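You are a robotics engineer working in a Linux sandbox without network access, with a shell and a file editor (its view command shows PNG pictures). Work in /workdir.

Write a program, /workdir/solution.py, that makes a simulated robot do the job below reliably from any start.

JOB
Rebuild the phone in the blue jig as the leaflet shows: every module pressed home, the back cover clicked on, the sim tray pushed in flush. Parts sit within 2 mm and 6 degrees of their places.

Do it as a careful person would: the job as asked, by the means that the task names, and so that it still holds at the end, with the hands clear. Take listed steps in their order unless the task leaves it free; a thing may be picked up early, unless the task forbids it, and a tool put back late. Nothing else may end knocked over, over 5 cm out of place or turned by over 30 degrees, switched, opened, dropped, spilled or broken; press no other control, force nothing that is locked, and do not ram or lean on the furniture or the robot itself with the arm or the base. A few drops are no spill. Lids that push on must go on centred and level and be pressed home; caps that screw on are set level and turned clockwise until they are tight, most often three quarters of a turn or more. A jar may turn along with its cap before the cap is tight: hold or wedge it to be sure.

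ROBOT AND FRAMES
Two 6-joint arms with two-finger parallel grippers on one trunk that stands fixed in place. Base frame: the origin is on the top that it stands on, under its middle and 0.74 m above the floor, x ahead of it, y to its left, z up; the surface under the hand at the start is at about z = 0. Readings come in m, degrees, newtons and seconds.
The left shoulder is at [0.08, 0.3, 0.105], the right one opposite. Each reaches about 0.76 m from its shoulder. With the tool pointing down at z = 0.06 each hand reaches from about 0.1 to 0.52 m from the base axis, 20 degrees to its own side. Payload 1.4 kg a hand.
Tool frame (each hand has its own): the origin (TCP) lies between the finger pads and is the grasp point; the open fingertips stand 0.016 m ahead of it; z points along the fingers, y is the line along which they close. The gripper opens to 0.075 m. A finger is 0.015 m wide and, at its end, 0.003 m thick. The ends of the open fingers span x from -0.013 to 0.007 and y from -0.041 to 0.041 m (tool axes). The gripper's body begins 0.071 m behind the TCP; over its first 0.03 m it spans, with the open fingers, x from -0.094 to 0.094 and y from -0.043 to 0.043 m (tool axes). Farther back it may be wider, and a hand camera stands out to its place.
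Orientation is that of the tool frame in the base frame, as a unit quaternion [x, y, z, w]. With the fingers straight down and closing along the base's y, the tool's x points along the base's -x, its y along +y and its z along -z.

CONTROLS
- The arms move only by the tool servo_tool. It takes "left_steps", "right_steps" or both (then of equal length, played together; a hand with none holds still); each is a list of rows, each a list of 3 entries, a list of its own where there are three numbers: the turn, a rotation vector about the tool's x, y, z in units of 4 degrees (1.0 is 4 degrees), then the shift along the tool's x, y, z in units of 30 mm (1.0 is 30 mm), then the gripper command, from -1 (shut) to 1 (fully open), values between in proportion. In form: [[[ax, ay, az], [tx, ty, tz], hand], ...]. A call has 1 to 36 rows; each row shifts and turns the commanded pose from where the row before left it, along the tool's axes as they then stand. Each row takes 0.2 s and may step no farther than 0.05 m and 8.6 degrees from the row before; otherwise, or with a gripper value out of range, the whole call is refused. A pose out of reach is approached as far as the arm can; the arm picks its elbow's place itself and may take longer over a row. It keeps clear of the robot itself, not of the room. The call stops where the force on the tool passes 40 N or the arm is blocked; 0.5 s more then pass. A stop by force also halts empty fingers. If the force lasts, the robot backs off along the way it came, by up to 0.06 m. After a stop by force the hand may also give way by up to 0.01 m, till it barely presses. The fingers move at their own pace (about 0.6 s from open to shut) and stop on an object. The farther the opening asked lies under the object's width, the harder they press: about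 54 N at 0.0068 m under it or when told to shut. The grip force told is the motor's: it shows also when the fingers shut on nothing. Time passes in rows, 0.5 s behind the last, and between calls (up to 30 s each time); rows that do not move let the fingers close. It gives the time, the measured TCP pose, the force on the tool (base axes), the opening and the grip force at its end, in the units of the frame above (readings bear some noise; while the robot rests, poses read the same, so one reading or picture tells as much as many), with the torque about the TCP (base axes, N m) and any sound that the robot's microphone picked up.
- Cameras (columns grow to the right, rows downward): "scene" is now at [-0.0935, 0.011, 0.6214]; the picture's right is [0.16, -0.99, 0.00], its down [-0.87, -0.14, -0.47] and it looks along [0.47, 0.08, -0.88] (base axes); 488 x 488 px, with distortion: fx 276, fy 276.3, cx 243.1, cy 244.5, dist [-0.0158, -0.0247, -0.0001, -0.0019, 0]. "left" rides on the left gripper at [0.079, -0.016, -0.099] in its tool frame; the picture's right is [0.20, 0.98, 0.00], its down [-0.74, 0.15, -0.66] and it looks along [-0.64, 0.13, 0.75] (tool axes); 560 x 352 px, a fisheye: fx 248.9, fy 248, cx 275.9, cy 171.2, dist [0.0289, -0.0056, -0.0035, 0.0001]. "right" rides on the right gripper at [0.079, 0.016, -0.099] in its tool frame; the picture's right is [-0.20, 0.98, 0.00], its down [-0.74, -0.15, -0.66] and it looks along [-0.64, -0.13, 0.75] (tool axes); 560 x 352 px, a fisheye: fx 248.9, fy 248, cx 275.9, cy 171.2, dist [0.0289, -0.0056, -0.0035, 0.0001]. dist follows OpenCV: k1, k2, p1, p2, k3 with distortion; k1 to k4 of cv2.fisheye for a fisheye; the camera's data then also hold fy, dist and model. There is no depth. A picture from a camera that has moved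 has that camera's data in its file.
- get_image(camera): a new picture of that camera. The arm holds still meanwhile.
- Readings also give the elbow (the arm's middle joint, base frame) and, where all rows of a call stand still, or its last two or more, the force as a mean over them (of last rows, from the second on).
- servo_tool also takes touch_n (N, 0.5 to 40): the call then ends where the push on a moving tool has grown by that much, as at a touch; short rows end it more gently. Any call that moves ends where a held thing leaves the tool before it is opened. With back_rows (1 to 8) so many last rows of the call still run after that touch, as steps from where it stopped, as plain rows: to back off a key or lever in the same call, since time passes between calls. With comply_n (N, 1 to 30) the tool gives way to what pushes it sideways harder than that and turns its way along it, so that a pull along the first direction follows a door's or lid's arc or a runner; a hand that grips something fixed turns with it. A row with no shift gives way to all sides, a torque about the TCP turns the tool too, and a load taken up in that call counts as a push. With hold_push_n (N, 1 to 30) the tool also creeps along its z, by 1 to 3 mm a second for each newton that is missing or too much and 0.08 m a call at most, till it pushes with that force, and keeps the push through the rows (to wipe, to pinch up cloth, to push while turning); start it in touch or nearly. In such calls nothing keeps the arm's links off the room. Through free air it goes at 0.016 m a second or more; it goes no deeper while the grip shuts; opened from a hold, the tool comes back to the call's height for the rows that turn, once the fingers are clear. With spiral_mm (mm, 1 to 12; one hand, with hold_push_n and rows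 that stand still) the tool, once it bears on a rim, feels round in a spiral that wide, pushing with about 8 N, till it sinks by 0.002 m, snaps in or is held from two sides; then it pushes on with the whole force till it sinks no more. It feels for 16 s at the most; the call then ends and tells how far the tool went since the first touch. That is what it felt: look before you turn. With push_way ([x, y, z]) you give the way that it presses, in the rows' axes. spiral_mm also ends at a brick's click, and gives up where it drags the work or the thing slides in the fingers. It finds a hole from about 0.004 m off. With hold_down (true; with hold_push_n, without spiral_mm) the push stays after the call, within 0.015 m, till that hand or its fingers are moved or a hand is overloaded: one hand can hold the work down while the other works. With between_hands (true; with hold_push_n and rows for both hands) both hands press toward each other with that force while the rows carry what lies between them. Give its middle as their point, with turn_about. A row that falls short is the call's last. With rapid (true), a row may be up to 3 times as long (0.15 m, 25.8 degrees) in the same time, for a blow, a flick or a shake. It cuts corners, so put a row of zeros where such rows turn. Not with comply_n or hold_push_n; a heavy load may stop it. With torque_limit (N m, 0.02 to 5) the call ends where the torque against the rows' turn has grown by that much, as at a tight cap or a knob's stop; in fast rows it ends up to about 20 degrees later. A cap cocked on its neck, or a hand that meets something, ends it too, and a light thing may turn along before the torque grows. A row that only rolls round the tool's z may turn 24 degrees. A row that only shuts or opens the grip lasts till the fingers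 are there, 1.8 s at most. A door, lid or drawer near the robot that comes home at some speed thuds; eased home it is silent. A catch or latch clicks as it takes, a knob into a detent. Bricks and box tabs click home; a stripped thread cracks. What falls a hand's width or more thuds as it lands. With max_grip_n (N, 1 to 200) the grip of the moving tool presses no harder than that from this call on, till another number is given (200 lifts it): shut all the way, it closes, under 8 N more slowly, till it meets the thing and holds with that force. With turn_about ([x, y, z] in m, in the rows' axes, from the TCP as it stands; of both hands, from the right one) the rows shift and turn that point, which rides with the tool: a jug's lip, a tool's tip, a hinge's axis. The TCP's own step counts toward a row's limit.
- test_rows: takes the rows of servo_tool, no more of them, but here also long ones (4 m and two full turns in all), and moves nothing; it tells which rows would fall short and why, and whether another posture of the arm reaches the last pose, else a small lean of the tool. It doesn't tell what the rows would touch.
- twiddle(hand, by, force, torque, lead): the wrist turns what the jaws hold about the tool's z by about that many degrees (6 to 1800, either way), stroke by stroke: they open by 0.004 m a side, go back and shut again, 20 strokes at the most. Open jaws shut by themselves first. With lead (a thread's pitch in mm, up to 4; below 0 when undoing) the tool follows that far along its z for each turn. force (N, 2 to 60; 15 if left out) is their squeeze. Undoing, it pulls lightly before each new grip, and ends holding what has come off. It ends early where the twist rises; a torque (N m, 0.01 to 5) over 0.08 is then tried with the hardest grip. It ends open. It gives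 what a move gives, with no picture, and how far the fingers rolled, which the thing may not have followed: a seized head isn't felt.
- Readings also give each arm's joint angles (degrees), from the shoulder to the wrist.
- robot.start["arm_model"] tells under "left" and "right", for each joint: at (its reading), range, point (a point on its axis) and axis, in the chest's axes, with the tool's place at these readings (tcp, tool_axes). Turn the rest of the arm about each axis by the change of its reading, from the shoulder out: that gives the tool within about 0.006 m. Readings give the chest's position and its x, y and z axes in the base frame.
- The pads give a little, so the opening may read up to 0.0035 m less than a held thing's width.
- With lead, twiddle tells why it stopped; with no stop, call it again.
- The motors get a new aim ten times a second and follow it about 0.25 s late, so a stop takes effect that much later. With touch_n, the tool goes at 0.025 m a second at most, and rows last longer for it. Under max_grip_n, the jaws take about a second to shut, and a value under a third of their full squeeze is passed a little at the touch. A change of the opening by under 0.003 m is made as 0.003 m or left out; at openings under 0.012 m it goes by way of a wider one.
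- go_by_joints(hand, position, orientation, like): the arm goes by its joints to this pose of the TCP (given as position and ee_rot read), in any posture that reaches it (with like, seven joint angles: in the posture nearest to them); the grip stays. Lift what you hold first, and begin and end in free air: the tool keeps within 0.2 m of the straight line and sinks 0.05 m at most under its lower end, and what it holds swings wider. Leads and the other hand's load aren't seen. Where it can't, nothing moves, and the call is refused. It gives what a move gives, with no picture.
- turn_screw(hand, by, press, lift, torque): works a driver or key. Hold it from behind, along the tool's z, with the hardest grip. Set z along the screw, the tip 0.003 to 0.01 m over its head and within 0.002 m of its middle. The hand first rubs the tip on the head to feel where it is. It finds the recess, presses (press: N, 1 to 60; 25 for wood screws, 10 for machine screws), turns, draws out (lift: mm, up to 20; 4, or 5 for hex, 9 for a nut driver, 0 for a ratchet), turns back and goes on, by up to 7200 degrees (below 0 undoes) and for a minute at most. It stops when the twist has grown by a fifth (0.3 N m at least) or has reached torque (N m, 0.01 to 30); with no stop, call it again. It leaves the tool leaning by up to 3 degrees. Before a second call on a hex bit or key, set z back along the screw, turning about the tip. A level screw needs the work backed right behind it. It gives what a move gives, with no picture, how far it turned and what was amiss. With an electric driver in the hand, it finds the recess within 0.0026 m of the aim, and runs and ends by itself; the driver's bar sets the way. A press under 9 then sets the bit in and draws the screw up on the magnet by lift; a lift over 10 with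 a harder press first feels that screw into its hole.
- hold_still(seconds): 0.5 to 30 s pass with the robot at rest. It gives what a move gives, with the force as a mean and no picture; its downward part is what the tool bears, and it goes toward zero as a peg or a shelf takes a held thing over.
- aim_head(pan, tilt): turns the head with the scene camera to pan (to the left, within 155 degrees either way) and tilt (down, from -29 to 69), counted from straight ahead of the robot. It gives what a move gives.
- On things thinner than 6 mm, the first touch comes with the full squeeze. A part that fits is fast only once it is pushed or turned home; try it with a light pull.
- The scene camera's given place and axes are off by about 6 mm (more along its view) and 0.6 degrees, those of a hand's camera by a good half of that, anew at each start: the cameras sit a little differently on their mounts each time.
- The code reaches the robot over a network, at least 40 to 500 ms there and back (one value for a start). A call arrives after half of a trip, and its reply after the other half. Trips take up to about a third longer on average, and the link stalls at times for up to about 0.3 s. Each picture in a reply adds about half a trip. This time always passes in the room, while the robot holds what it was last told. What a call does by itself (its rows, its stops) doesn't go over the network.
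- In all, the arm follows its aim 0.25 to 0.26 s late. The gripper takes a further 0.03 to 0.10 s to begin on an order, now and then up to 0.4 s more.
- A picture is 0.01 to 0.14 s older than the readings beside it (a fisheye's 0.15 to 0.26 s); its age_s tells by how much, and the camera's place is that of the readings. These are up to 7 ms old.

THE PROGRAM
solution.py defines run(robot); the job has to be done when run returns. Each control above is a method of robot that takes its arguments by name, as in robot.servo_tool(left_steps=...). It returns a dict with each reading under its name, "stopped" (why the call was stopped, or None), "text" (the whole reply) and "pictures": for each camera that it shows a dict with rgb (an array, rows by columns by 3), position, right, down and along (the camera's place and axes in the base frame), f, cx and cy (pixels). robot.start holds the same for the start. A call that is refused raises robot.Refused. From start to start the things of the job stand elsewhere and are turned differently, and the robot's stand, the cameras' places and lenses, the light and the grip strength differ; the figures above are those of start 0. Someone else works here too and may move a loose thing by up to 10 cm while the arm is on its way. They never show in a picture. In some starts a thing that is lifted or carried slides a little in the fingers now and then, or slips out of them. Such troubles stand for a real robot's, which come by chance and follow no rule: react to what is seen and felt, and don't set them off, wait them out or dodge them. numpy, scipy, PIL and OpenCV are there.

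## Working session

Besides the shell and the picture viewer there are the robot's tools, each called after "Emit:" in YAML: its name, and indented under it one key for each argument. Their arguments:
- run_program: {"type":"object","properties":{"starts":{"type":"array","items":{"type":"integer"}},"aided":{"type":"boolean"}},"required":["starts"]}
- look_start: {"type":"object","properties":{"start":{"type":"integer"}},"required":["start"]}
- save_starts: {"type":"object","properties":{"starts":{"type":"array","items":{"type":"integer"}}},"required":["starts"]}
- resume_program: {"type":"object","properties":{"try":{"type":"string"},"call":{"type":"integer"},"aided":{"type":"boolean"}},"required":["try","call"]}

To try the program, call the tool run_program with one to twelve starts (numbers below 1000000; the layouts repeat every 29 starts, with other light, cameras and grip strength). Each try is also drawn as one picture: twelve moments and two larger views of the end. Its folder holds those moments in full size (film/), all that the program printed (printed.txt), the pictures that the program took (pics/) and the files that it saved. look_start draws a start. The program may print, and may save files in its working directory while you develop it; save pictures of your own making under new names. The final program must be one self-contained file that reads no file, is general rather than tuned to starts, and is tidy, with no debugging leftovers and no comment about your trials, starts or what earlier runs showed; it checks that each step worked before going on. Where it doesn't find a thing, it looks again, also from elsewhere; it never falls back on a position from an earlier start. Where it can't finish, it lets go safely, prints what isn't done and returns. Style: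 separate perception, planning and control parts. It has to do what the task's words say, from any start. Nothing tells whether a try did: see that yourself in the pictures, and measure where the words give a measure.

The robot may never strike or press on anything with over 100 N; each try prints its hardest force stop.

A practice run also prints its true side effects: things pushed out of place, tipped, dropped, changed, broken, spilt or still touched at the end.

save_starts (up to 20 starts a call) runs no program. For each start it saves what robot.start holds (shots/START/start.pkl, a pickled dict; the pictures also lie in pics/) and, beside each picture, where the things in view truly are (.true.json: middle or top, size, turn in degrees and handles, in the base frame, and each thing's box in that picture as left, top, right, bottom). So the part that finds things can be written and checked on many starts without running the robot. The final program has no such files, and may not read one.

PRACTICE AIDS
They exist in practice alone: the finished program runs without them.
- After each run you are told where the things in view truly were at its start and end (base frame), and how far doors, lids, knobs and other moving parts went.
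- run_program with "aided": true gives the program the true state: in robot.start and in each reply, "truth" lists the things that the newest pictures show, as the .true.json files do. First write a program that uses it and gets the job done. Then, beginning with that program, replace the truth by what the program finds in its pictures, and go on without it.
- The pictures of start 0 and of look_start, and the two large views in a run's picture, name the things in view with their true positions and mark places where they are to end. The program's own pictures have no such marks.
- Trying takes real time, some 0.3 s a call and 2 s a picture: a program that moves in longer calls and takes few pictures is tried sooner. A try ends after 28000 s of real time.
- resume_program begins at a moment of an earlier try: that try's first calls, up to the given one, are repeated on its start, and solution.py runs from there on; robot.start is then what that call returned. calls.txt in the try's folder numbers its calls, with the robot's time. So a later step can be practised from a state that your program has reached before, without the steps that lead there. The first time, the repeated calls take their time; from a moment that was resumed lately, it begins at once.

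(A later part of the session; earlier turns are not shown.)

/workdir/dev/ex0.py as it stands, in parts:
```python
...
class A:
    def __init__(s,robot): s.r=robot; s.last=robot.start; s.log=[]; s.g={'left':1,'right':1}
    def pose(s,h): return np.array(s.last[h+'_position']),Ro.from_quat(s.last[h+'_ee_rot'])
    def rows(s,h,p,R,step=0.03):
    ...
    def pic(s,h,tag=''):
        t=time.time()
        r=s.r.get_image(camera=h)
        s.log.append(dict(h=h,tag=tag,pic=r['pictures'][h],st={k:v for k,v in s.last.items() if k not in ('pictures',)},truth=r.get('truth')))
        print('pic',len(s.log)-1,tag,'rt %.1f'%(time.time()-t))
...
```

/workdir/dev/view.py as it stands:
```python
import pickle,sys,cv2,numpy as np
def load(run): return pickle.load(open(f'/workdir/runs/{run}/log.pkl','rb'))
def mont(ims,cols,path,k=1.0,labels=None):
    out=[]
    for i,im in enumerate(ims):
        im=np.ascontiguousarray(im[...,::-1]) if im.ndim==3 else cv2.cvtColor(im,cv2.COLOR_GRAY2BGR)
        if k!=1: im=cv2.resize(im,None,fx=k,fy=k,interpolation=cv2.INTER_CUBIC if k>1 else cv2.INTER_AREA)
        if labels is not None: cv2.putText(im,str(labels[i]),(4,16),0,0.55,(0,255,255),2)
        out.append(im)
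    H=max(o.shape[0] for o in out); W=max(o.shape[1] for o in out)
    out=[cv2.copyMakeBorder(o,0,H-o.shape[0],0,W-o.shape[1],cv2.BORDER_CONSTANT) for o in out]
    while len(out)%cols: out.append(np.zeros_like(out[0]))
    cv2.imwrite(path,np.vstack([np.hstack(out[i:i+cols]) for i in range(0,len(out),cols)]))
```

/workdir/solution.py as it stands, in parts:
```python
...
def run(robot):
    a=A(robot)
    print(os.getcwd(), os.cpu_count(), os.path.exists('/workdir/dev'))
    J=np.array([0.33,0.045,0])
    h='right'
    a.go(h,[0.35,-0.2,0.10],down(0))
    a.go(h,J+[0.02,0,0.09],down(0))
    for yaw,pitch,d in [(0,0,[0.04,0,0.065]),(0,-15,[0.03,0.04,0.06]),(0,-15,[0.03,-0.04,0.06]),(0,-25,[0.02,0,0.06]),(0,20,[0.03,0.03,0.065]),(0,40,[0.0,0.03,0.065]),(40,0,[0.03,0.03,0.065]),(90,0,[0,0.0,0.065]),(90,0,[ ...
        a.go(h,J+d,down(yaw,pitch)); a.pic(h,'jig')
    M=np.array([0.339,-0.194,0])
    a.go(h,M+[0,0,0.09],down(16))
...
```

View /tmp/a.png

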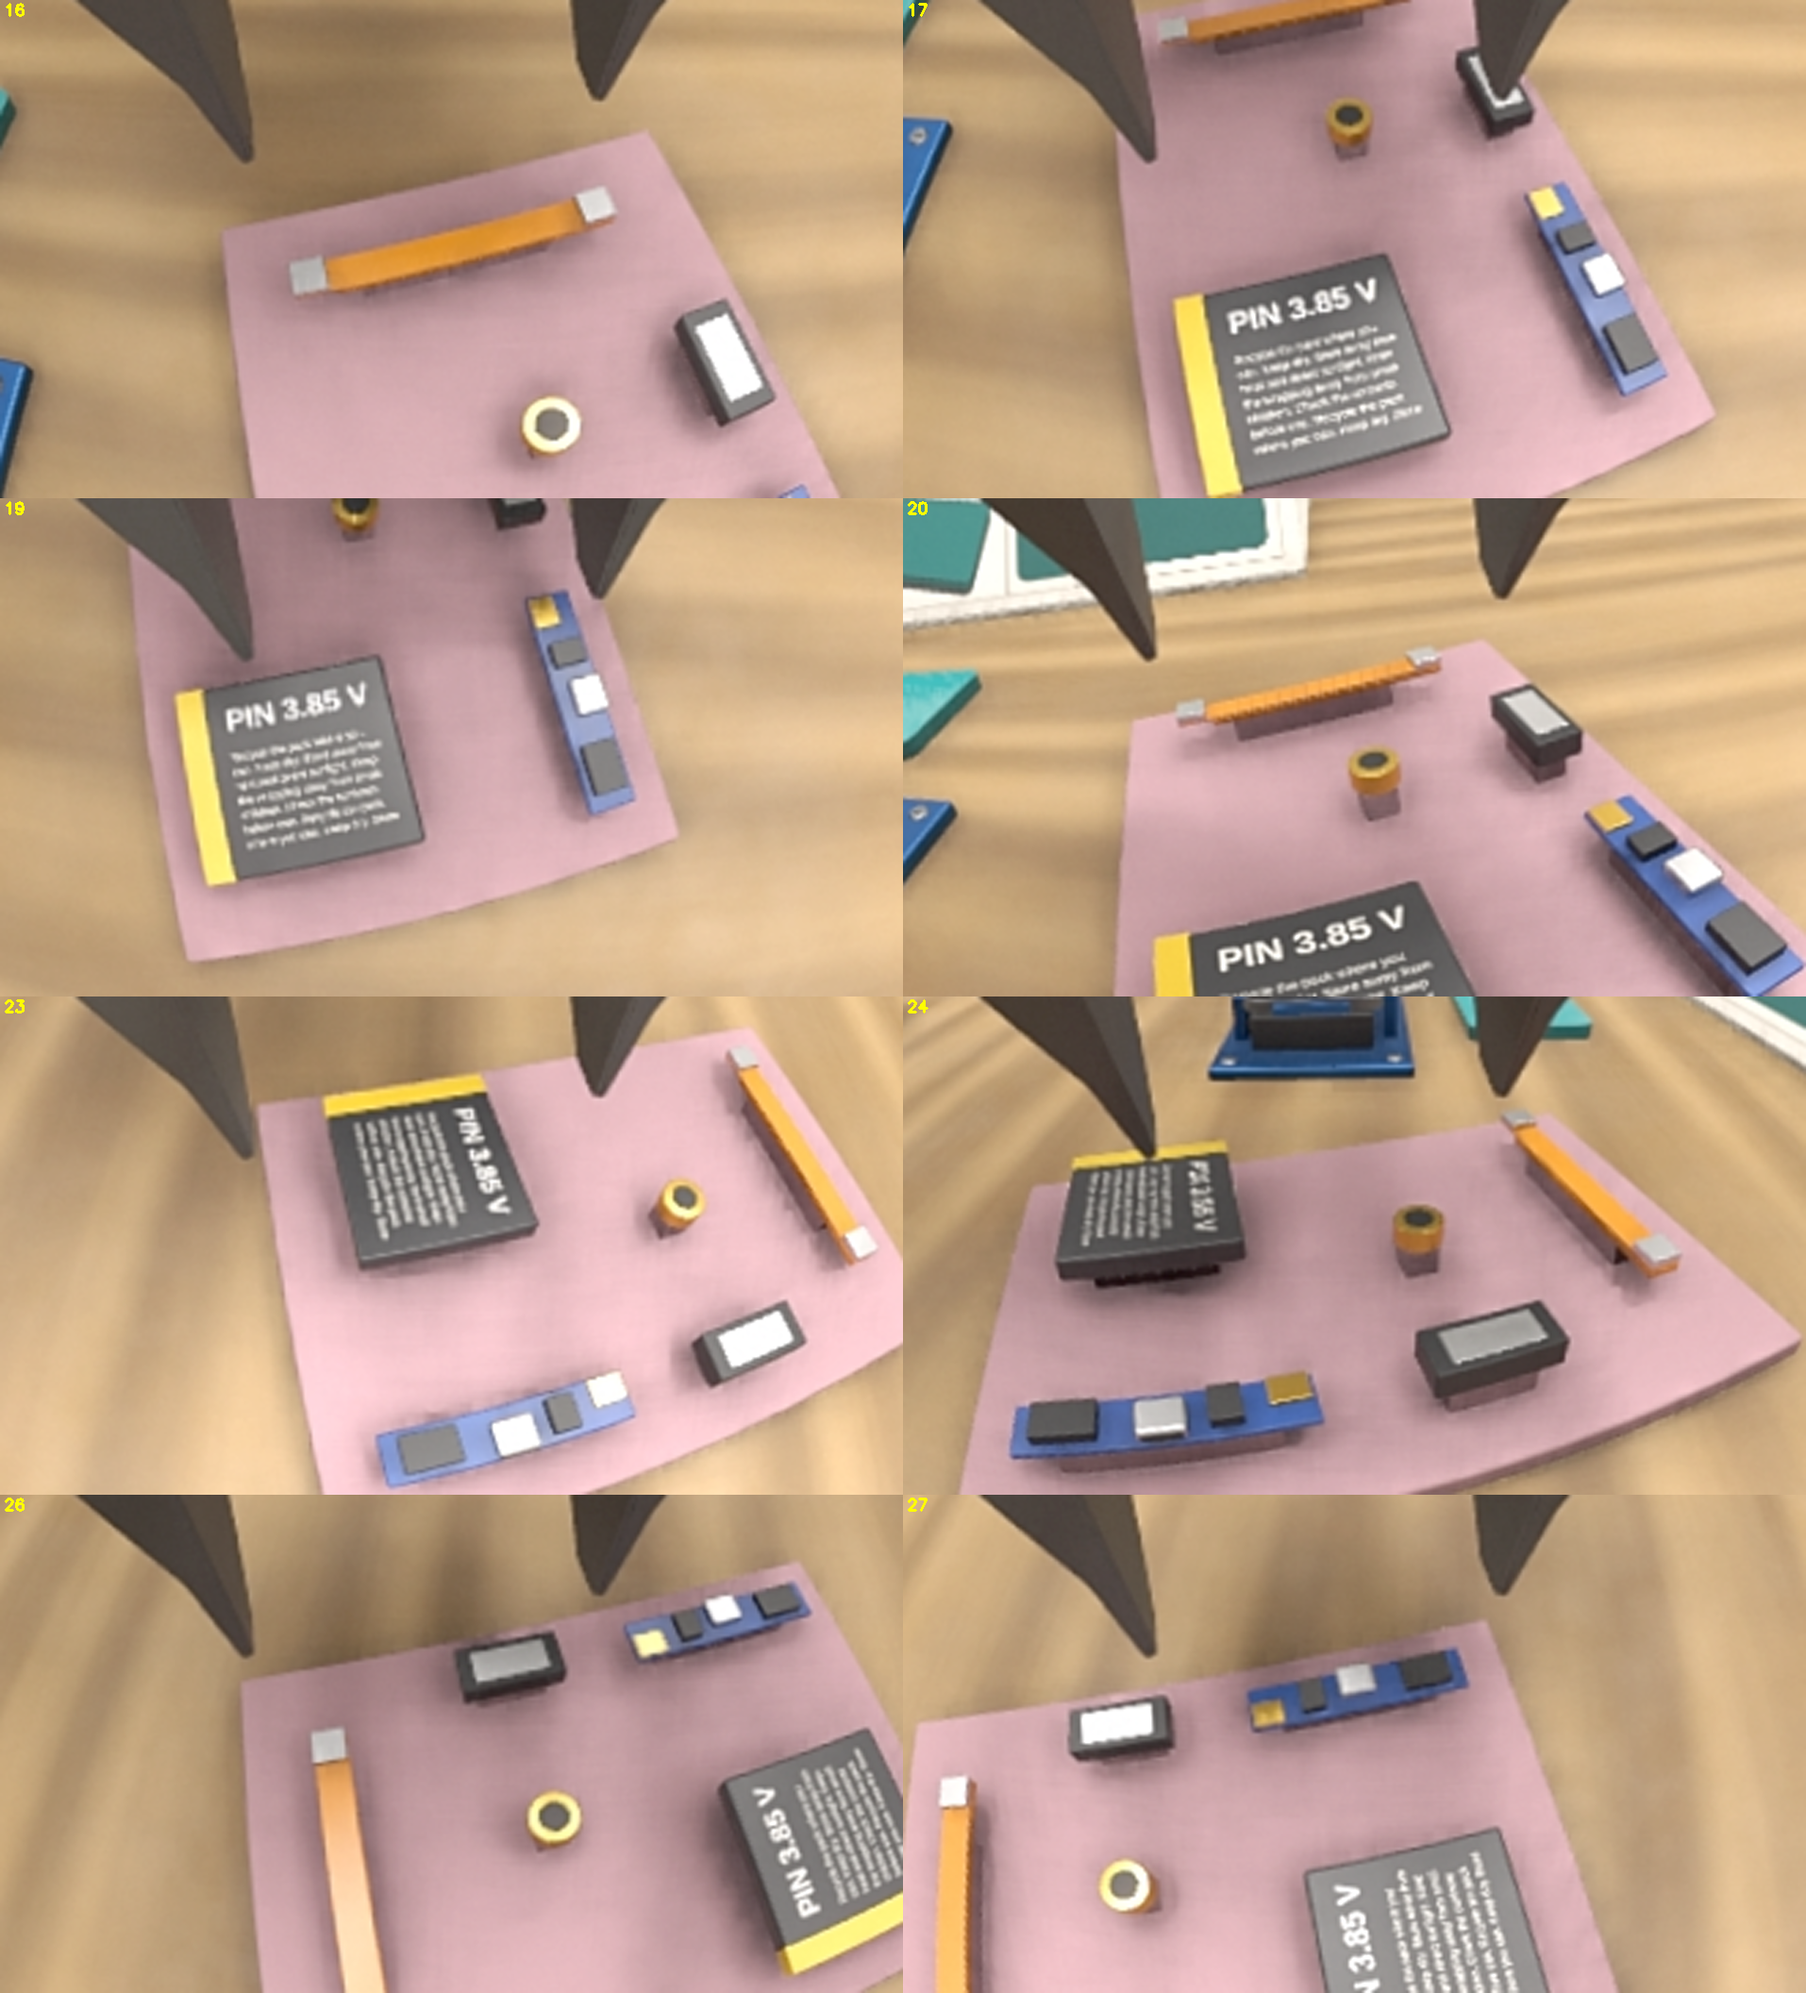

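View /tmp/b.png

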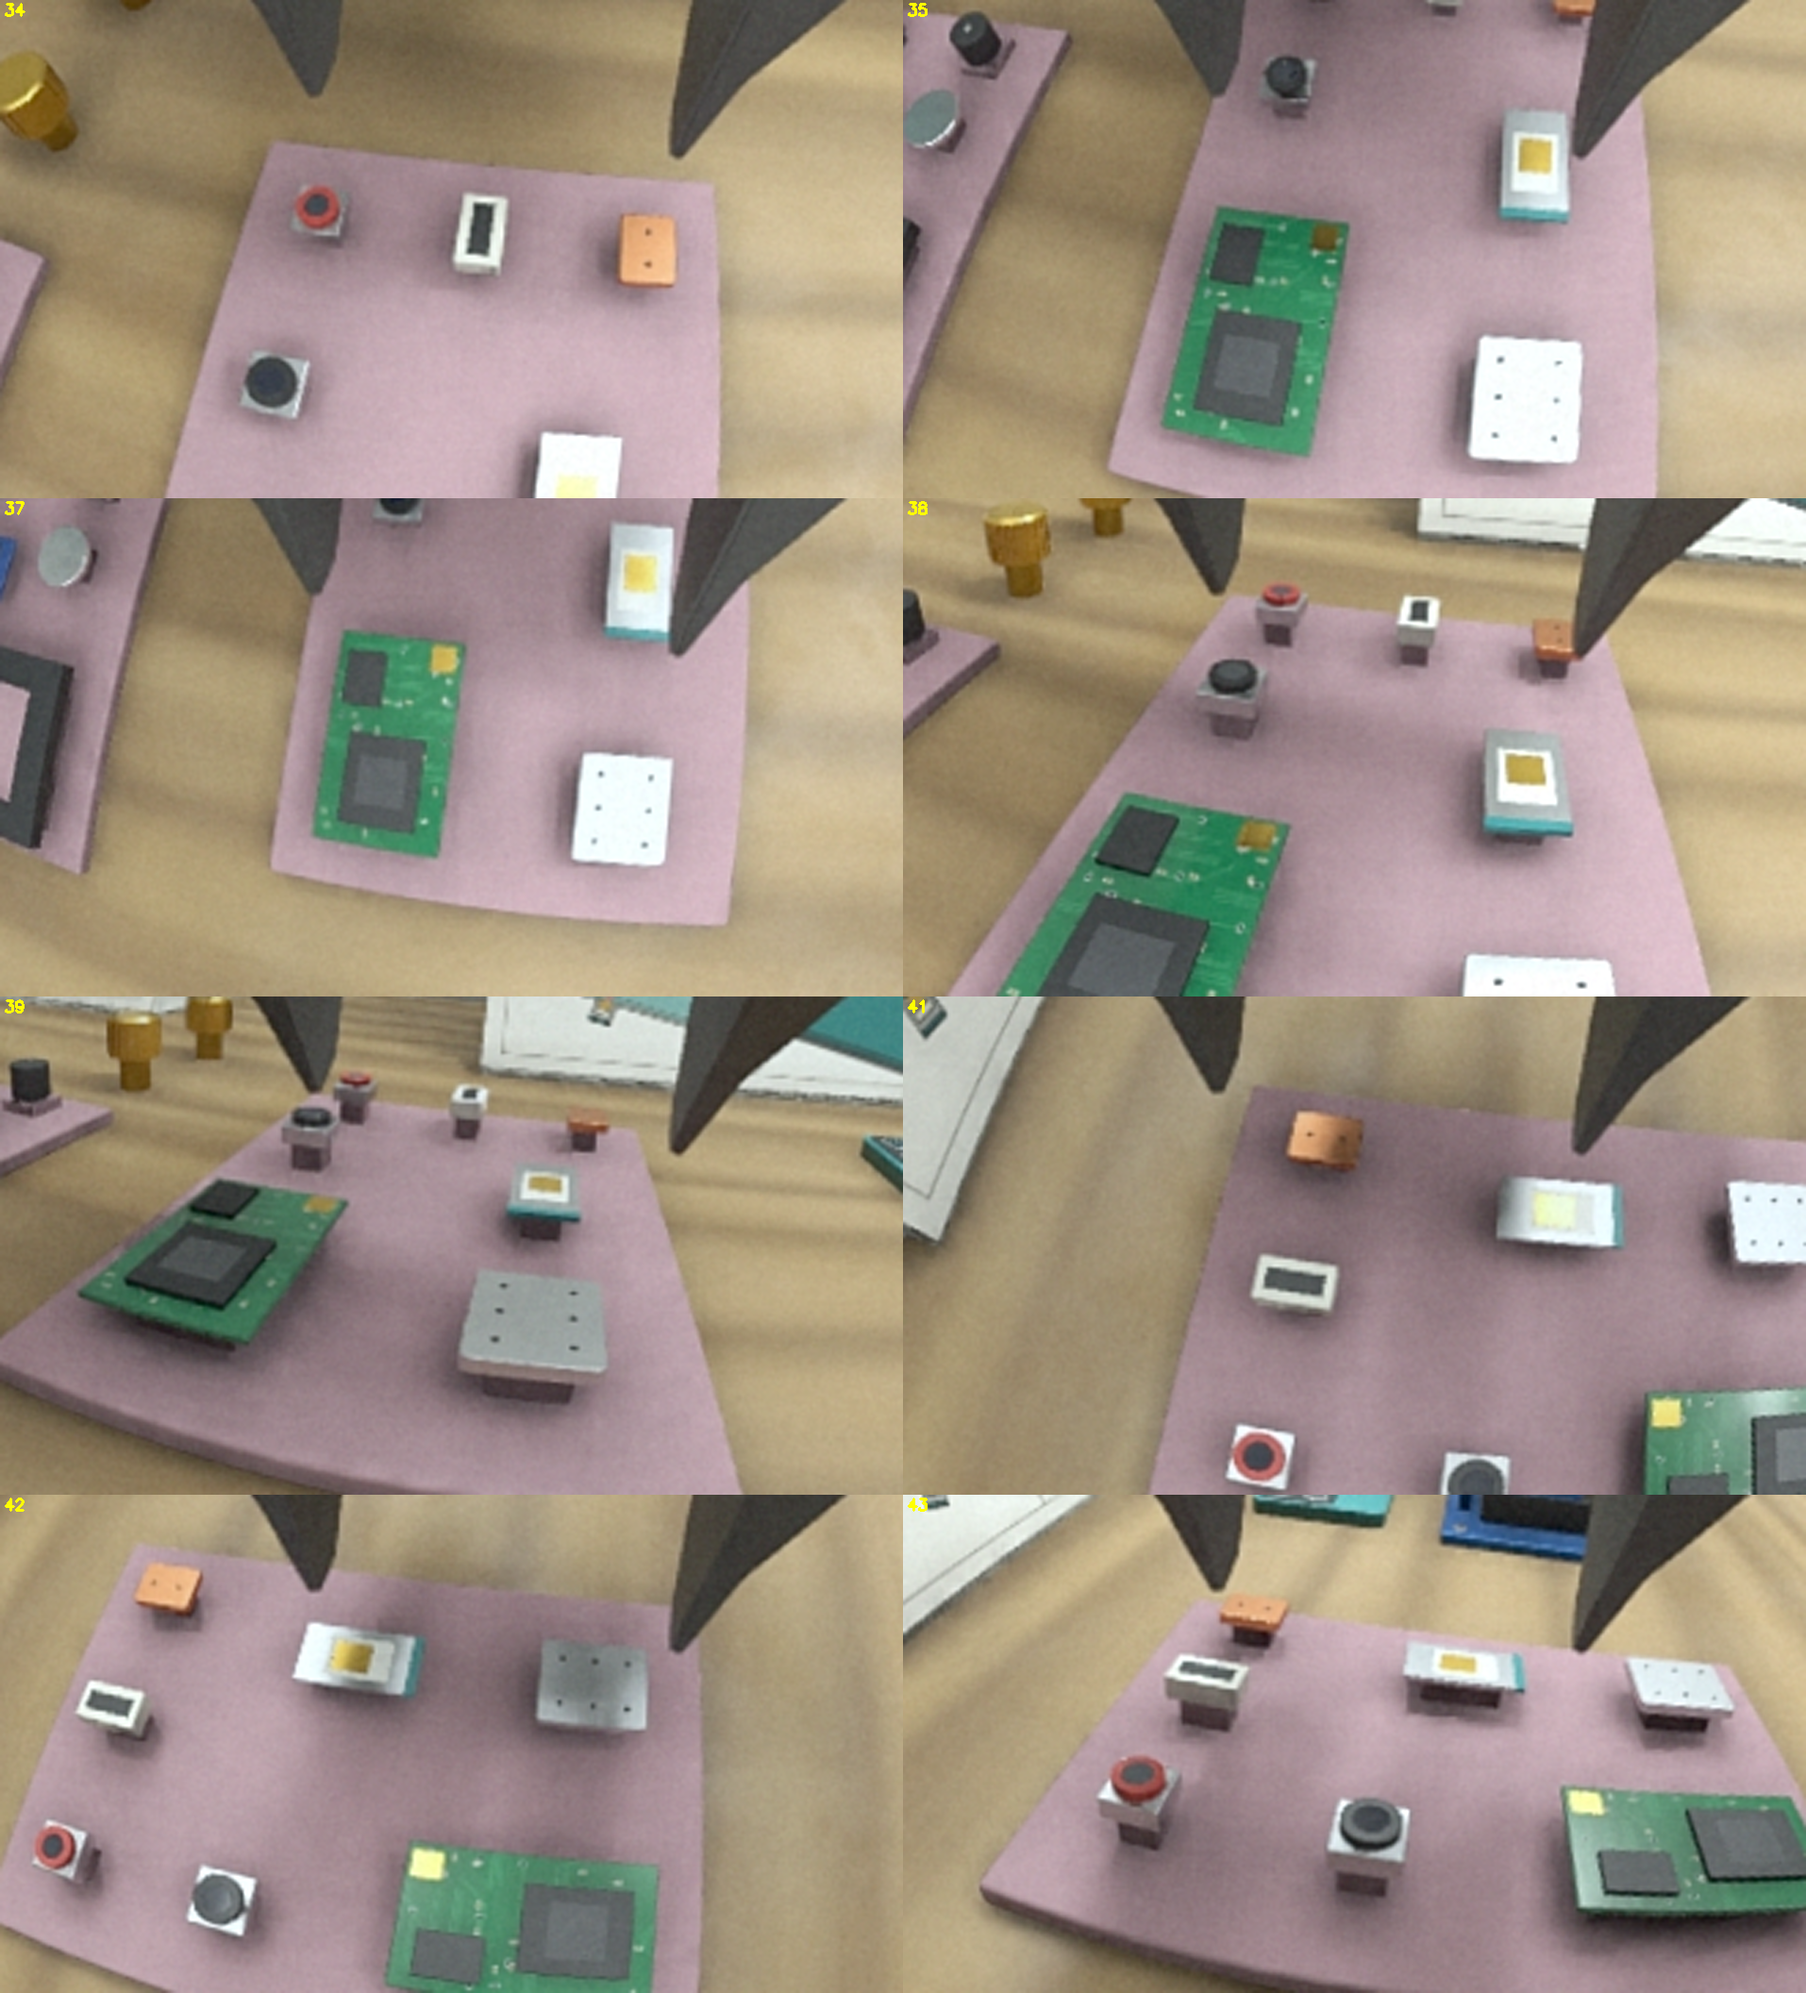

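View /tmp/c.png

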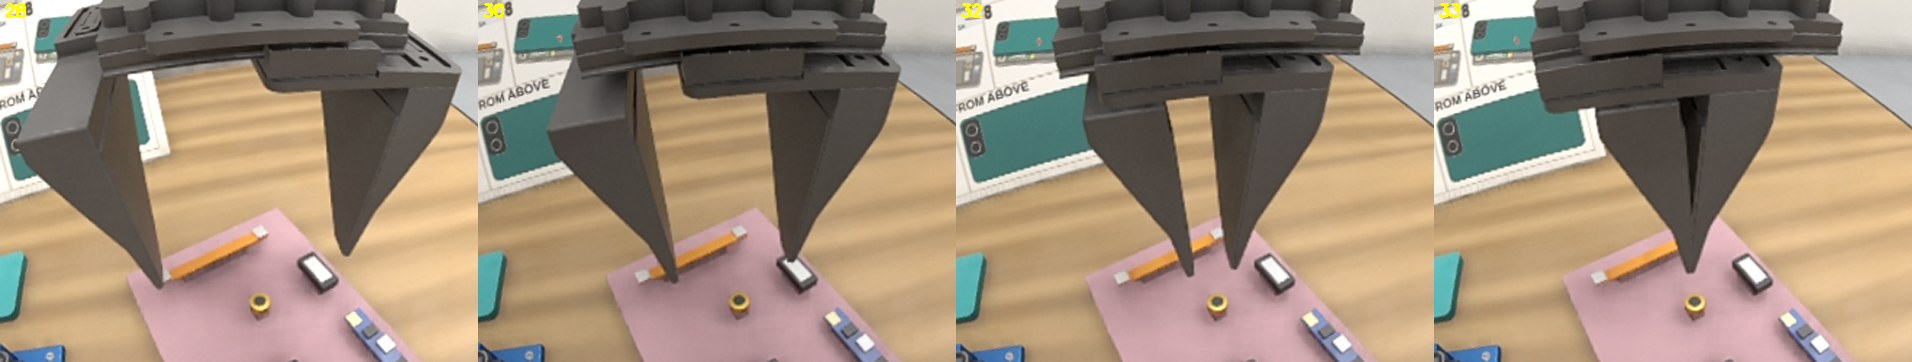

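```bash
cd /workdir
python3 - <<'E'
import pickle,json,numpy as np
for s in range(0,20,3):
    d=pickle.load(open(f'shots/{s}/start.pkl','rb'))
    print(s,[(d[c]['f'],d[c]['fy'],d[c]['cx'],d[c]['cy'],list(map(float,d[c]['dist']))) for c in ('left','right')], d['scene']['f'],d['scene']['rgb'].shape)
# part places on rests
from collections import defaultdict
rel=defaultdict(list)
for s in range(20):
    T={}
    for c in ['scene','left','right']:
        for t in json.load(open(f'shots/{s}/pics/000_{c}.true.json'))['things']: T[t['name']]=t
    for ref,names in (('main board',['earpiece','loaded sim tray','shield plate','radio shield','large camera','small camera','board rest']),('phone battery',['vibration motor','port board','loudspeaker','link strip'])):
        a=np.radians(T[ref]['yaw']+90); R=np.array([[np.cos(a),np.sin(a)],[-np.sin(a),np.cos(a)]])
        for n in names:
            if n in T: rel[n].append(np.r_[R@(np.array(T[n]['centre'][:2])-T[ref]['centre'][:2])*1000,T[n]['yaw']-T[ref]['yaw']])
for n,v in rel.items(): print(n,len(v),np.round(np.mean(v,0),1),np.round(np.std(v,0),1))
E
```

```text
Traceback (most recent call last):
  File "<stdin>", line 4, in <module>
KeyError: 'left'
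```

```bash
cd /workdir; python3 - <<'E'
import pickle,json,numpy as np
for s in range(0,20,3):
    d=pickle.load(open(f'shots/{s}/start.pkl','rb'))['pictures']
    print(s,[(d[c]['f'],d[c]['fy'],d[c]['cx'],d[c]['cy'],list(map(float,d[c]['dist']))) for c in ('left','right')], d['scene']['f'],d['scene']['rgb'].shape)
from collections import defaultdict
rel=defaultdict(list)
for s in range(20):
    T={}
    for c in ['scene','left','right']:
        for t in json.load(open(f'shots/{s}/pics/000_{c}.true.json'))['things']: T[t['name']]=t
    for ref,names in (('main board',['earpiece','loaded sim tray','shield plate','radio shield','large camera','small camera','board rest']),('phone battery',['vibration motor','port board','loudspeaker','link strip'])):
        a=np.radians(T[ref]['yaw']+90); R=np.array([[np.cos(a),np.sin(a)],[-np.sin(a),np.cos(a)]])
        for n in names:
            if n in T: rel[n].append(np.r_[R@(np.array(T[n]['centre'][:2])-T[ref]['centre'][:2])*1000,T[n]['yaw']-T[ref]['yaw']])
for n,v in rel.items(): print(n,len(v),np.round(np.mean(v,0),1),np.round(np.std(v,0),1))
E
```

```text
0 [(248.9, 248.0, 275.9, 171.2, [0.0289, -0.0056, -0.0035, 0.0001]), (248.9, 248.0, 275.9, 171.2, [0.0289, -0.0056, -0.0035, 0.0001])] 276.0 (488, 488, 3)
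3 [(248.9, 248.0, 275.9, 171.2, [0.0289, -0.0056, -0.0035, 0.0001]), (248.9, 248.0, 275.9, 171.2, [0.0289, -0.0056, -0.0035, 0.0001])] 274.4 (488, 488, 3)
6 [(248.9, 248.0, 275.9, 171.2, [0.0289, -0.0056, -0.0035, 0.0001]), (248.9, 248.0, 275.9, 171.2, [0.0289, -0.0056, -0.0035, 0.0001])] 276.5 (488, 488, 3)
9 [(248.9, 248.0, 275.9, 171.2, [0.0289, -0.0056, -0.0035, 0.0001]), (248.9, 248.0, 275.9, 171.2, [0.0289, -0.0056, -0.0035, 0.0001])] 292.2 (488, 488, 3)
12 [(248.9, 248.0, 275.9, 171.2, [0.0289, -0.0056, -0.0035, 0.0001]), (248.9, 248.0, 275.9, 171.2, [0.0289, -0.0056, -0.0035, 0.0001])] 275.0 (488, 488, 3)
15 [(248.9, 248.0, 275.9, 171.2, [0.0289, -0.0056, -0.0035, 0.0001]), (248.9, 248.0, 275.9, 171.2, [0.0289, -0.0056, -0.0035, 0.0001])] 278.8 (488, 488, 3)
18 [(248.9, 248.0, 275.9, 171.2, [0.0289, -0.0056, -0.0035, 0.0001]), (248.9, 248.0, 275.9, 171.2, [0.0289, -0.0056, -0.0035, 0.0001])] 276.9 (488, 488, 3)
earpiece 20 [105.  -31.8   0. ] [0.4 0.6 0. ]
loaded sim tray 20 [ 46.9 -57.9   0. ] [0.5 0.4 0. ]
shield plate 20 [-10.  -57.9   0. ] [0.4 0.4 0. ]
radio shield 20 [105.1 -69.8   0. ] [0.5 0.7 0. ]
large camera 20 [62.9  6.2  0. ] [0.4 0.5 0. ]
small camera 20 [105.   6.   0.] [0.4 0.6 0. ]
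board rest 8 [ 44.8 -30.    0. ] [0.5 0.5 0. ]
port board 20 [  1.  -66.1   0. ] [0.6 0.4 0. ]
loudspeaker 20 [ 59.9 -66.1   0. ] [0.6 0.4 0. ]
link strip 20 [105.9 -20.    0. ] [0.4 0.7 0. ]
vibration motor 14 [ 60.  -25.9   0. ] [0.4 0.5 0. ]
```

```bash
mkdir -p /workdir/src; cd /workdir/src; cat > a_geometry.py <<'E'
from dataclasses import dataclass, field

import cv2
import numpy as np
import scipy.sparse as sparse
from scipy.optimize import least_squares
from scipy.spatial import ConvexHull
from scipy.spatial.transform import Rotation


# ----------------------------------------------------------------------------
# Geometry. Lengths are in mm, angles in degrees, poses are 4 x 4 matrices.
# ----------------------------------------------------------------------------

def pose(shift=(0, 0, 0), turn=(0, 0, 0)):
    """Pose from a shift and a rotation vector."""
    result = np.eye(4)
    result[:3, :3] = Rotation.from_rotvec(turn, degrees=True).as_matrix()
    result[:3, 3] = shift
    return result


def flat_pose(x, y, z=0.0, yaw=0.0):
    return pose((x, y, z), (0, 0, yaw))


def inverse(frame):
    result = np.eye(4)
    result[:3, :3] = frame[:3, :3].T
    result[:3, 3] = -frame[:3, :3].T @ frame[:3, 3]
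    return result


def carry(frame, points):
    return np.asarray(points, float) @ frame[:3, :3].T + frame[:3, 3]


def turn_of(frame):
    return Rotation.from_matrix(frame[:3, :3]).as_rotvec(degrees=True)


def twist_of(frame):
    """Shift and rotation vector of a pose, as six numbers."""
    return np.r_[frame[:3, 3], turn_of(frame)]


def yaw_of(frame):
    return np.degrees(np.arctan2(frame[1, 0] - frame[0, 1], frame[0, 0] + frame[1, 1]))


def wrap(angle, period=360.0):
    return (angle + period / 2) % period - period / 2


class Solid:
    """A convex piece of a model: the hull of some points, in one colour."""

    def __init__(self, points, colour):
        points = np.asarray(points, float)
        planes = ConvexHull(points).equations
        planes = planes[np.unique(planes.round(5) + 0.0, axis=0, return_index=True)[1]]
        self.points, self.colour = points, colour
        self.normals, self.offsets = planes[:, :3], -planes[:, 3]
        low, high = points.min(0), points.max(0)
        steps = [np.linspace(a, b, 2 + int((b - a) / 20)) for a, b in zip(low, high)]
        self.cage = np.stack(np.meshgrid(*steps), -1).reshape(-1, 3)


def prism(outline, z0, z1, colour):
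    return Solid([(x, y, z) for x, y in outline for z in (z0, z1)], colour)


def rounded(size_x, size_y, radius, steps=4):
    """Outline of a rectangle with round corners, counter-clockwise."""
    outline = []
    for quarter, (sx, sy) in enumerate([(1, 1), (-1, 1), (-1, -1), (1, -1)]):
        for angle in np.radians(90 * quarter + np.linspace(0, 90, steps if radius else 1)):
            outline.append((sx * (size_x / 2 - radius) + radius * np.cos(angle),
                            sy * (size_y / 2 - radius) + radius * np.sin(angle)))
    return np.array(outline)


def box(x, y, size_x, size_y, z0, z1, colour, radius=0.0):
    return prism(rounded(size_x, size_y, radius) + (x, y), z0, z1, colour)


def span(x0, x1, y0, y1, z0, z1, colour):
    return box((x0 + x1) / 2, (y0 + y1) / 2, abs(x1 - x0), abs(y1 - y0), z0, z1, colour)


def disc(x, y, diameter, z0, z1, colour):
    angles = np.radians(np.arange(0, 360, 22.5))
    radius = 1.013 * diameter / 2
    return prism(np.c_[x + radius * np.cos(angles), y + radius * np.sin(angles)], z0, z1, colour)


def ring(outer, inner, z0, z1, colour):
    """The wall between two outlines with equally many points."""
    return [prism([outer[i - 1], outer[i], inner[i], inner[i - 1]], z0, z1, colour)
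            for i in range(len(outer))]


def moved(solids, frame):
    return [Solid(carry(frame, solid.points), solid.colour) for solid in solids]
E
cat > c_vision.py <<'E'


# ----------------------------------------------------------------------------
# Perception: cameras, drawing of models, and fitting them to pictures.
# ----------------------------------------------------------------------------

class Lens:
    """Projection of one camera, with a table of rays, several to a pixel."""

    FINE = 2

    def __init__(self, picture):
        self.focal = np.array([picture["f"], picture["fy"]], float)
        self.centre = np.array([picture["cx"], picture["cy"]], float)
        self.dist = np.array(picture["dist"], float)
        self.fisheye = picture["model"] == "fisheye"
        self.height, self.width = picture["rgb"].shape[:2]
        n = self.FINE
        row, column = np.mgrid[:self.height * n, :self.width * n]
        fine = np.stack([column + (row % n + 0.5) / n, row + (n - 0.5 - column % n) / n], -1) / n - 0.5
        self.fine_rays = np.ascontiguousarray(np.moveaxis(self.rays(fine), -1, 0), np.float32)
        self.pixel_rays = self.rays(np.stack(np.mgrid[:self.height, :self.width][::-1], -1))
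        self.usable = self.pixel_rays[..., 2] > np.cos(np.radians(60))

    def _bend(self, flat):
        """Distorted image coordinates of ideal ones."""
        r2 = (flat ** 2).sum(-1, keepdims=True)
        if self.fisheye:
            return flat * (1 + r2 * np.polyval(self.dist[::-1], r2))
        k1, k2, p1, p2, k3 = self.dist
        x, y = flat[..., :1], flat[..., 1:]
        skew = np.concatenate([2 * p1 * x * y + p2 * (r2 + 2 * x * x),
                               2 * p2 * x * y + p1 * (r2 + 2 * y * y)], -1)
        return flat * (1 + r2 * np.polyval([k3, k2, k1], r2)) + skew

    def project(self, points):
        """Pixels of points given in the camera's axes."""
        if self.fisheye:
            off_axis = np.maximum(np.linalg.norm(points[..., :2], axis=-1, keepdims=True), 1e-9)
            flat = points[..., :2] / off_axis * np.minimum(np.arctan2(off_axis, points[..., 2:]), 1.6)
        else:
            flat = np.clip(points[..., :2] / np.maximum(points[..., 2:], 1e-3), -1.1, 1.1)
        return self._bend(flat) * self.focal + self.centre

    def rays(self, pixels):
        """Unit directions of pixels, in the camera's axes."""
        bent = (np.asarray(pixels, float) - self.centre) / self.focal
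        flat = bent.copy()
        for _ in range(6):
            flat += bent - self._bend(flat)
        size = np.maximum(np.linalg.norm(flat, axis=-1, keepdims=True), 1e-9)
        angle = size if self.fisheye else np.arctan(size)
        return np.concatenate([flat / size * np.sin(angle), np.cos(angle)], -1)


@dataclass
class Body:
    """A model in a camera's view. `freedom` is how far it may be off (shift and
    turn in its own axes, about `pivot`); None holds it. A `mask` only hides."""
    solids: list
    pose: np.ndarray
    freedom: tuple = None
    pivot: tuple = (0, 0, 0)
    mask: bool = False
    spread: np.ndarray = None
    match: float = 0.0
    pixels: int = 0


def window_of(lens, bodies, margin):
    """The part of the picture that holds these bodies, as a pair of slices."""
    pixels = np.vstack([lens.project(carry(body.pose, solid.cage))
                        for body in bodies for solid in body.solids])
    size = (lens.width, lens.height)
    low = np.clip(pixels.min(0) - margin, 0, size).astype(int)
    high = np.clip(pixels.max(0) + margin + 1, 0, size).astype(int)
    return slice(low[1], high[1]), slice(low[0], high[0])


class Drawing:
    """Bodies ray-cast into a window. Faces of a body that have one colour and
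    one direction form a patch; patch 0 is the background."""

    def __init__(self, lens, bodies, window):
        n = lens.FINE
        rows, columns = window
        rays = lens.fine_rays[:, rows.start * n:rows.stop * n, columns.start * n:columns.stop * n]
        self.shape = rows.stop - rows.start, columns.stop - columns.start
        self.fine = n
        self.nearness = np.zeros(rays.shape[1:], np.float32)
        self.patch = np.zeros(rays.shape[1:], np.int32)
        patches = {(-1, "table", 0, 0, 1): 0}
        corner = np.array([columns.start, rows.start])
        for index, body in enumerate(bodies):
            eye = inverse(body.pose)[:3, 3]
            cages = lens.project(carry(body.pose, np.vstack([solid.cage for solid in body.solids])))
            starts = np.cumsum([0] + [len(solid.cage) for solid in body.solids[:-1]])
            lows = np.maximum((np.minimum.reduceat(cages, starts) - corner - 1) * n, 0).astype(int)
            highs = np.maximum((np.maximum.reduceat(cages, starts) - corner + 2) * n, 0).astype(int)
            for solid, low, high in zip(body.solids, lows, highs):
                area = slice(low[1], high[1]), slice(low[0], high[0])
                gap = solid.offsets - solid.normals @ eye
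                front = gap < 0
                if self.patch[area].size == 0 or not front.any():
                    continue
                ids = np.array([patches.setdefault((index, solid.colour, *side), len(patches))
                                for side in np.round(solid.normals[front] * 1.2).astype(int).tolist()])
                slopes = solid.normals @ body.pose[:3, :3].T / np.where(abs(gap) < 1e-6, 1e-6, gap)[:, None]
                local = rays[(slice(None),) + area]
                entry = np.tensordot(slopes[front].astype(np.float32), local, 1)
                leave = np.tensordot(slopes[~front].astype(np.float32), local, 1).max(0)
                enter = entry.min(0)
                hit = enter > np.maximum(leave, self.nearness[area])
                self.nearness[area][hit] = enter[hit]
                self.patch[area][hit] = ids[entry[:, hit].argmin(0)]
        self.owner = np.array([key[0] for key in patches])
        self.colours = np.array([np.multiply(COLOURS[key[1]], 1.0 if key[4] > 0 else 0.6) for key in patches])

    def coarse(self, fine_map):
        return cv2.resize(fine_map.astype(np.float32), self.shape[::-1], interpolation=cv2.INTER_AREA)

    def paint(self, colours=None):
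        return self.coarse((self.colours if colours is None else colours).astype(np.float32)[self.patch])

    def share(self, indices):
        """How much of each pixel shows one of these bodies."""
        return self.coarse(np.isin(self.owner, indices)[self.patch])

    def cover(self):
        """Sparse matrix: how much of each pixel shows each patch."""
        height, width = self.shape
        n = self.fine
        patches = self.patch.reshape(height, n, width, n).transpose(0, 2, 1, 3).ravel()
        matrix = sparse.csr_matrix((np.full(patches.size, 1 / n ** 2), patches,
                                    np.arange(0, patches.size + 1, n * n)), (height * width, len(self.owner)))
        matrix.sum_duplicates()
        return matrix

    def foremost(self, reach):
        """Nearness and body of the nearest surface within reach of each pixel."""
        nearness = self.nearness[::self.fine, ::self.fine]
        owner = self.owner[self.patch[::self.fine, ::self.fine]]
        code = np.floor(nearness * 1e7) * 16 + owner + 1
        code = cv2.dilate(code, np.ones((2 * reach + 1,) * 2, np.uint8))
        return code // 16 / 1e7, (code % 16).astype(int) - 1


def soften(image, sigma):
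    return cv2.GaussianBlur(image, (0, 0), sigma, borderType=cv2.BORDER_REPLICATE)


def grow(mask, reach):
    return cv2.dilate(mask.astype(np.uint8), np.ones((2 * reach + 1,) * 2, np.uint8)) > 0


class Comparison:
    """A drawing set against the picture. The patches' colours and a slowly
    changing light are fitted first, so that only the geometry is left to differ."""

    SHARPNESS = 0.75
    LIGHT_REACH = 5.0
    COLOUR_TRUST = 0.6

    def __init__(self, lens, image, bodies, window, blur):
        self.drawing = drawing = Drawing(lens, bodies, window)
        self.sigma = np.hypot(self.SHARPNESS, blur)
        self.seen = soften(image[window], blur) if blur else image[window]
        self.reach = int(np.ceil(1.5 * self.sigma))
        hidden = drawing.share([i for i, body in enumerate(bodies) if body.mask]) > 0
        self.valid = (lens.usable[window] & ~grow(hidden, self.reach + 1)).astype(np.float32)
        self.light_reach = self.LIGHT_REACH * max(1.0, self.sigma)
        prior = soften(drawing.paint(), self.sigma)
        contrast = np.linalg.norm(np.stack(np.gradient(prior, axis=(0, 1)), -1), axis=(2, 3))
        near_edge = grow(contrast > 1.5 / self.sigma, self.reach)
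        self.valid *= near_edge
        self._fit_colours(prior)

    def _light(self, model):
        weight = self.valid[..., None]
        return ((soften(self.seen * weight, self.light_reach) + 0.5) /
                (soften(model * weight, self.light_reach) + 0.5))

    def _fit_colours(self, prior):
        drawing, used = self.drawing, self.valid.ravel() > 0
        gain = (self.seen.reshape(-1, 3)[used].sum(0) + 1) / (prior.reshape(-1, 3)[used].sum(0) + 1)
        colours = drawing.colours * gain
        model = prior * gain.astype(np.float32)
        light = np.ones_like(model)
        if self.sigma < 1.6:
            taps = cv2.getGaussianKernel(2 * self.reach + 1, self.sigma).ravel()
            height, width = drawing.shape
            down, across = (sparse.diags(taps, np.arange(-self.reach, self.reach + 1), (k, k)) for k in drawing.shape)
            cover = (sparse.kron(down, sparse.eye(width), "csr")[used] @
                     (sparse.kron(sparse.eye(height), across, "csr") @ drawing.cover()))
            cover = sparse.diags(1 / np.asarray(cover.sum(1)).ravel()) @ cover
            normal = (cover.T @ cover).toarray() + self.COLOUR_TRUST * np.eye(len(colours))
            expected = colours
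            for _ in range(3):
                target = (self.seen / light).reshape(-1, 3)[used]
                colours = np.linalg.solve(normal, cover.T @ target + self.COLOUR_TRUST * expected).clip(0)
                model = soften(drawing.paint(colours), self.sigma)
                light = self._light(model)
        else:
            light = self._light(model)
        self.colours, self.light, self.model = colours, light, model * light
        self.slope = np.stack(np.gradient(model, axis=(1, 0)), -1) * light[..., None]
        self.error = self.seen - self.model
        contrast = np.linalg.norm(self.slope, axis=(2, 3)) * self.sigma
        noise = 49.0 + (0.25 * cv2.dilate(contrast, np.ones((3, 3), np.uint8))) ** 2
        self.weight = self.valid / (noise + soften((self.error ** 2).sum(-1), self.sigma))


def fit_bodies(lens, image, bodies, blurs=(1.2, 0, 0, 0), focus=None):
    """Move the free bodies until their drawing agrees with the picture."""
    free = [(i, body, body.pose.copy()) for i, body in enumerate(bodies) if body.freedom is not None]
    for blur in blurs:
        window = window_of(lens, focus or [body for _, body, _ in free], 5 + 3 * blur)
        if min(part.stop - part.start for part in window) < 8:
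            return
        state = Comparison(lens, image, bodies, window, blur)
        nearness, owner = state.drawing.foremost(2 * state.reach)
        for index, body, start in free:
            mine = (owner == index) & (state.weight > 0)
            points = lens.pixel_rays[window][mine] / nearness[mine, None]
            pivot = body.pose @ pose(body.pivot)
            axes, lever = pivot[:3, :3].T, points - pivot[:3, 3]
            motions = [np.broadcast_to(axis, points.shape) for axis in axes]
            motions += [np.radians(np.cross(axis, lever)) for axis in axes]
            flow = np.stack([(lens.project(points + 0.01 * m) - lens.project(points)) / 0.01 for m in motions], -1)
            change = -(state.slope[mine] @ flow)
            weighted = change * state.weight[mine, None, None] / (6 * state.sigma ** 2)
            information = np.einsum("pca,pcb->ab", weighted, change)
            pull = np.einsum("pca,pc->a", weighted, state.error[mine])
            stiffness = 1 / np.square(body.freedom)
            offset = twist_of(inverse(start @ pose(body.pivot)) @ pivot)
            covariance = np.linalg.inv(information + np.diag(stiffness))
            step = covariance @ (1.25 * pull - stiffness * offset)
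            body.pose = pivot @ pose(step[:3], step[3:]) @ inverse(pose(body.pivot))
            body.spread = np.sqrt(np.diag(covariance))
            body.pixels = int(mine.sum())
            seen_slope = np.stack(np.gradient(state.seen, axis=(1, 0)), -1)[mine]
            drawn_slope = state.slope[mine]
            body.match = float((seen_slope * drawn_slope).sum() /
                               (np.linalg.norm(seen_slope) * np.linalg.norm(drawn_slope) + 1e-9))
    return state
E
cd ../dev; cat > core.py <<'E'
import sys,os,glob,time
sys.path.insert(0,'/workdir/dev')
from view import *
import numpy as np
np.set_printoptions(suppress=True,linewidth=200,precision=2)
for f in sorted(glob.glob('/workdir/src/*.py')): exec(compile(open(f).read(),f,'exec'))
def campose(pic):
    T=np.eye(4); R=np.c_[pic['right'],pic['down'],pic['along']]
    T[:3,:3]=Rotation.from_matrix(R).as_matrix(); T[:3,3]=np.array(pic['position'])*1000
    return T
def ortho(lens,img,T,xr,yr,z,k=8):
    # T: cam<-body ; picture with +X up and +Y left
    X,Y=np.meshgrid(np.arange(xr[1],xr[0],-1/k),np.arange(yr[1],yr[0],-1/k),indexing='ij')
    uv=lens.project(carry(T,np.stack([X,Y,np.full_like(X,z)],-1))).astype(np.float32)
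    return cv2.remap(img,uv[...,0],uv[...,1],cv2.INTER_CUBIC)
def grid(im,xr,yr,k,step=10,alpha=0.35):
    im=np.ascontiguousarray(np.clip(im,0,255).astype(np.uint8)); o=im.copy()
    for x in range(int(np.ceil(xr[0]/step))*step,int(xr[1])+1,step):
        r=int(round((xr[1]-x)*k)); cv2.line(o,(0,r),(im.shape[1],r),(255,255,0),1); cv2.putText(im,str(x),(2,r-2),0,0.45,(255,0,0),1)
    for y in range(int(np.ceil(yr[0]/step))*step,int(yr[1])+1,step):
        c=int(round((yr[1]-y)*k)); cv2.line(o,(c,0),(c,im.shape[0]),(255,255,0),1); cv2.putText(im,str(y),(c+2,im.shape[0]-4),0,0.45,(255,0,0),1)
    return cv2.addWeighted(im,1-alpha,o,alpha,0)
E
cat > t1.py <<'E'
from core import *
L=load('004_start1')['log']
lens=Lens(L[0]['pic'])
J=flat_pose(318,20)
out=[]
for i in (0,12,54,52):
    p=L[i]['pic']; T=inverse(campose(p))@J
    out.append(grid(ortho(lens,p['rgb'],T,(-60,60),(-105,105),29,4.5),(-60,60),(-105,105),4.5))
mont(out,2,'/tmp/a.png')
E
python3 t1.py
```

```text
(no output)
```

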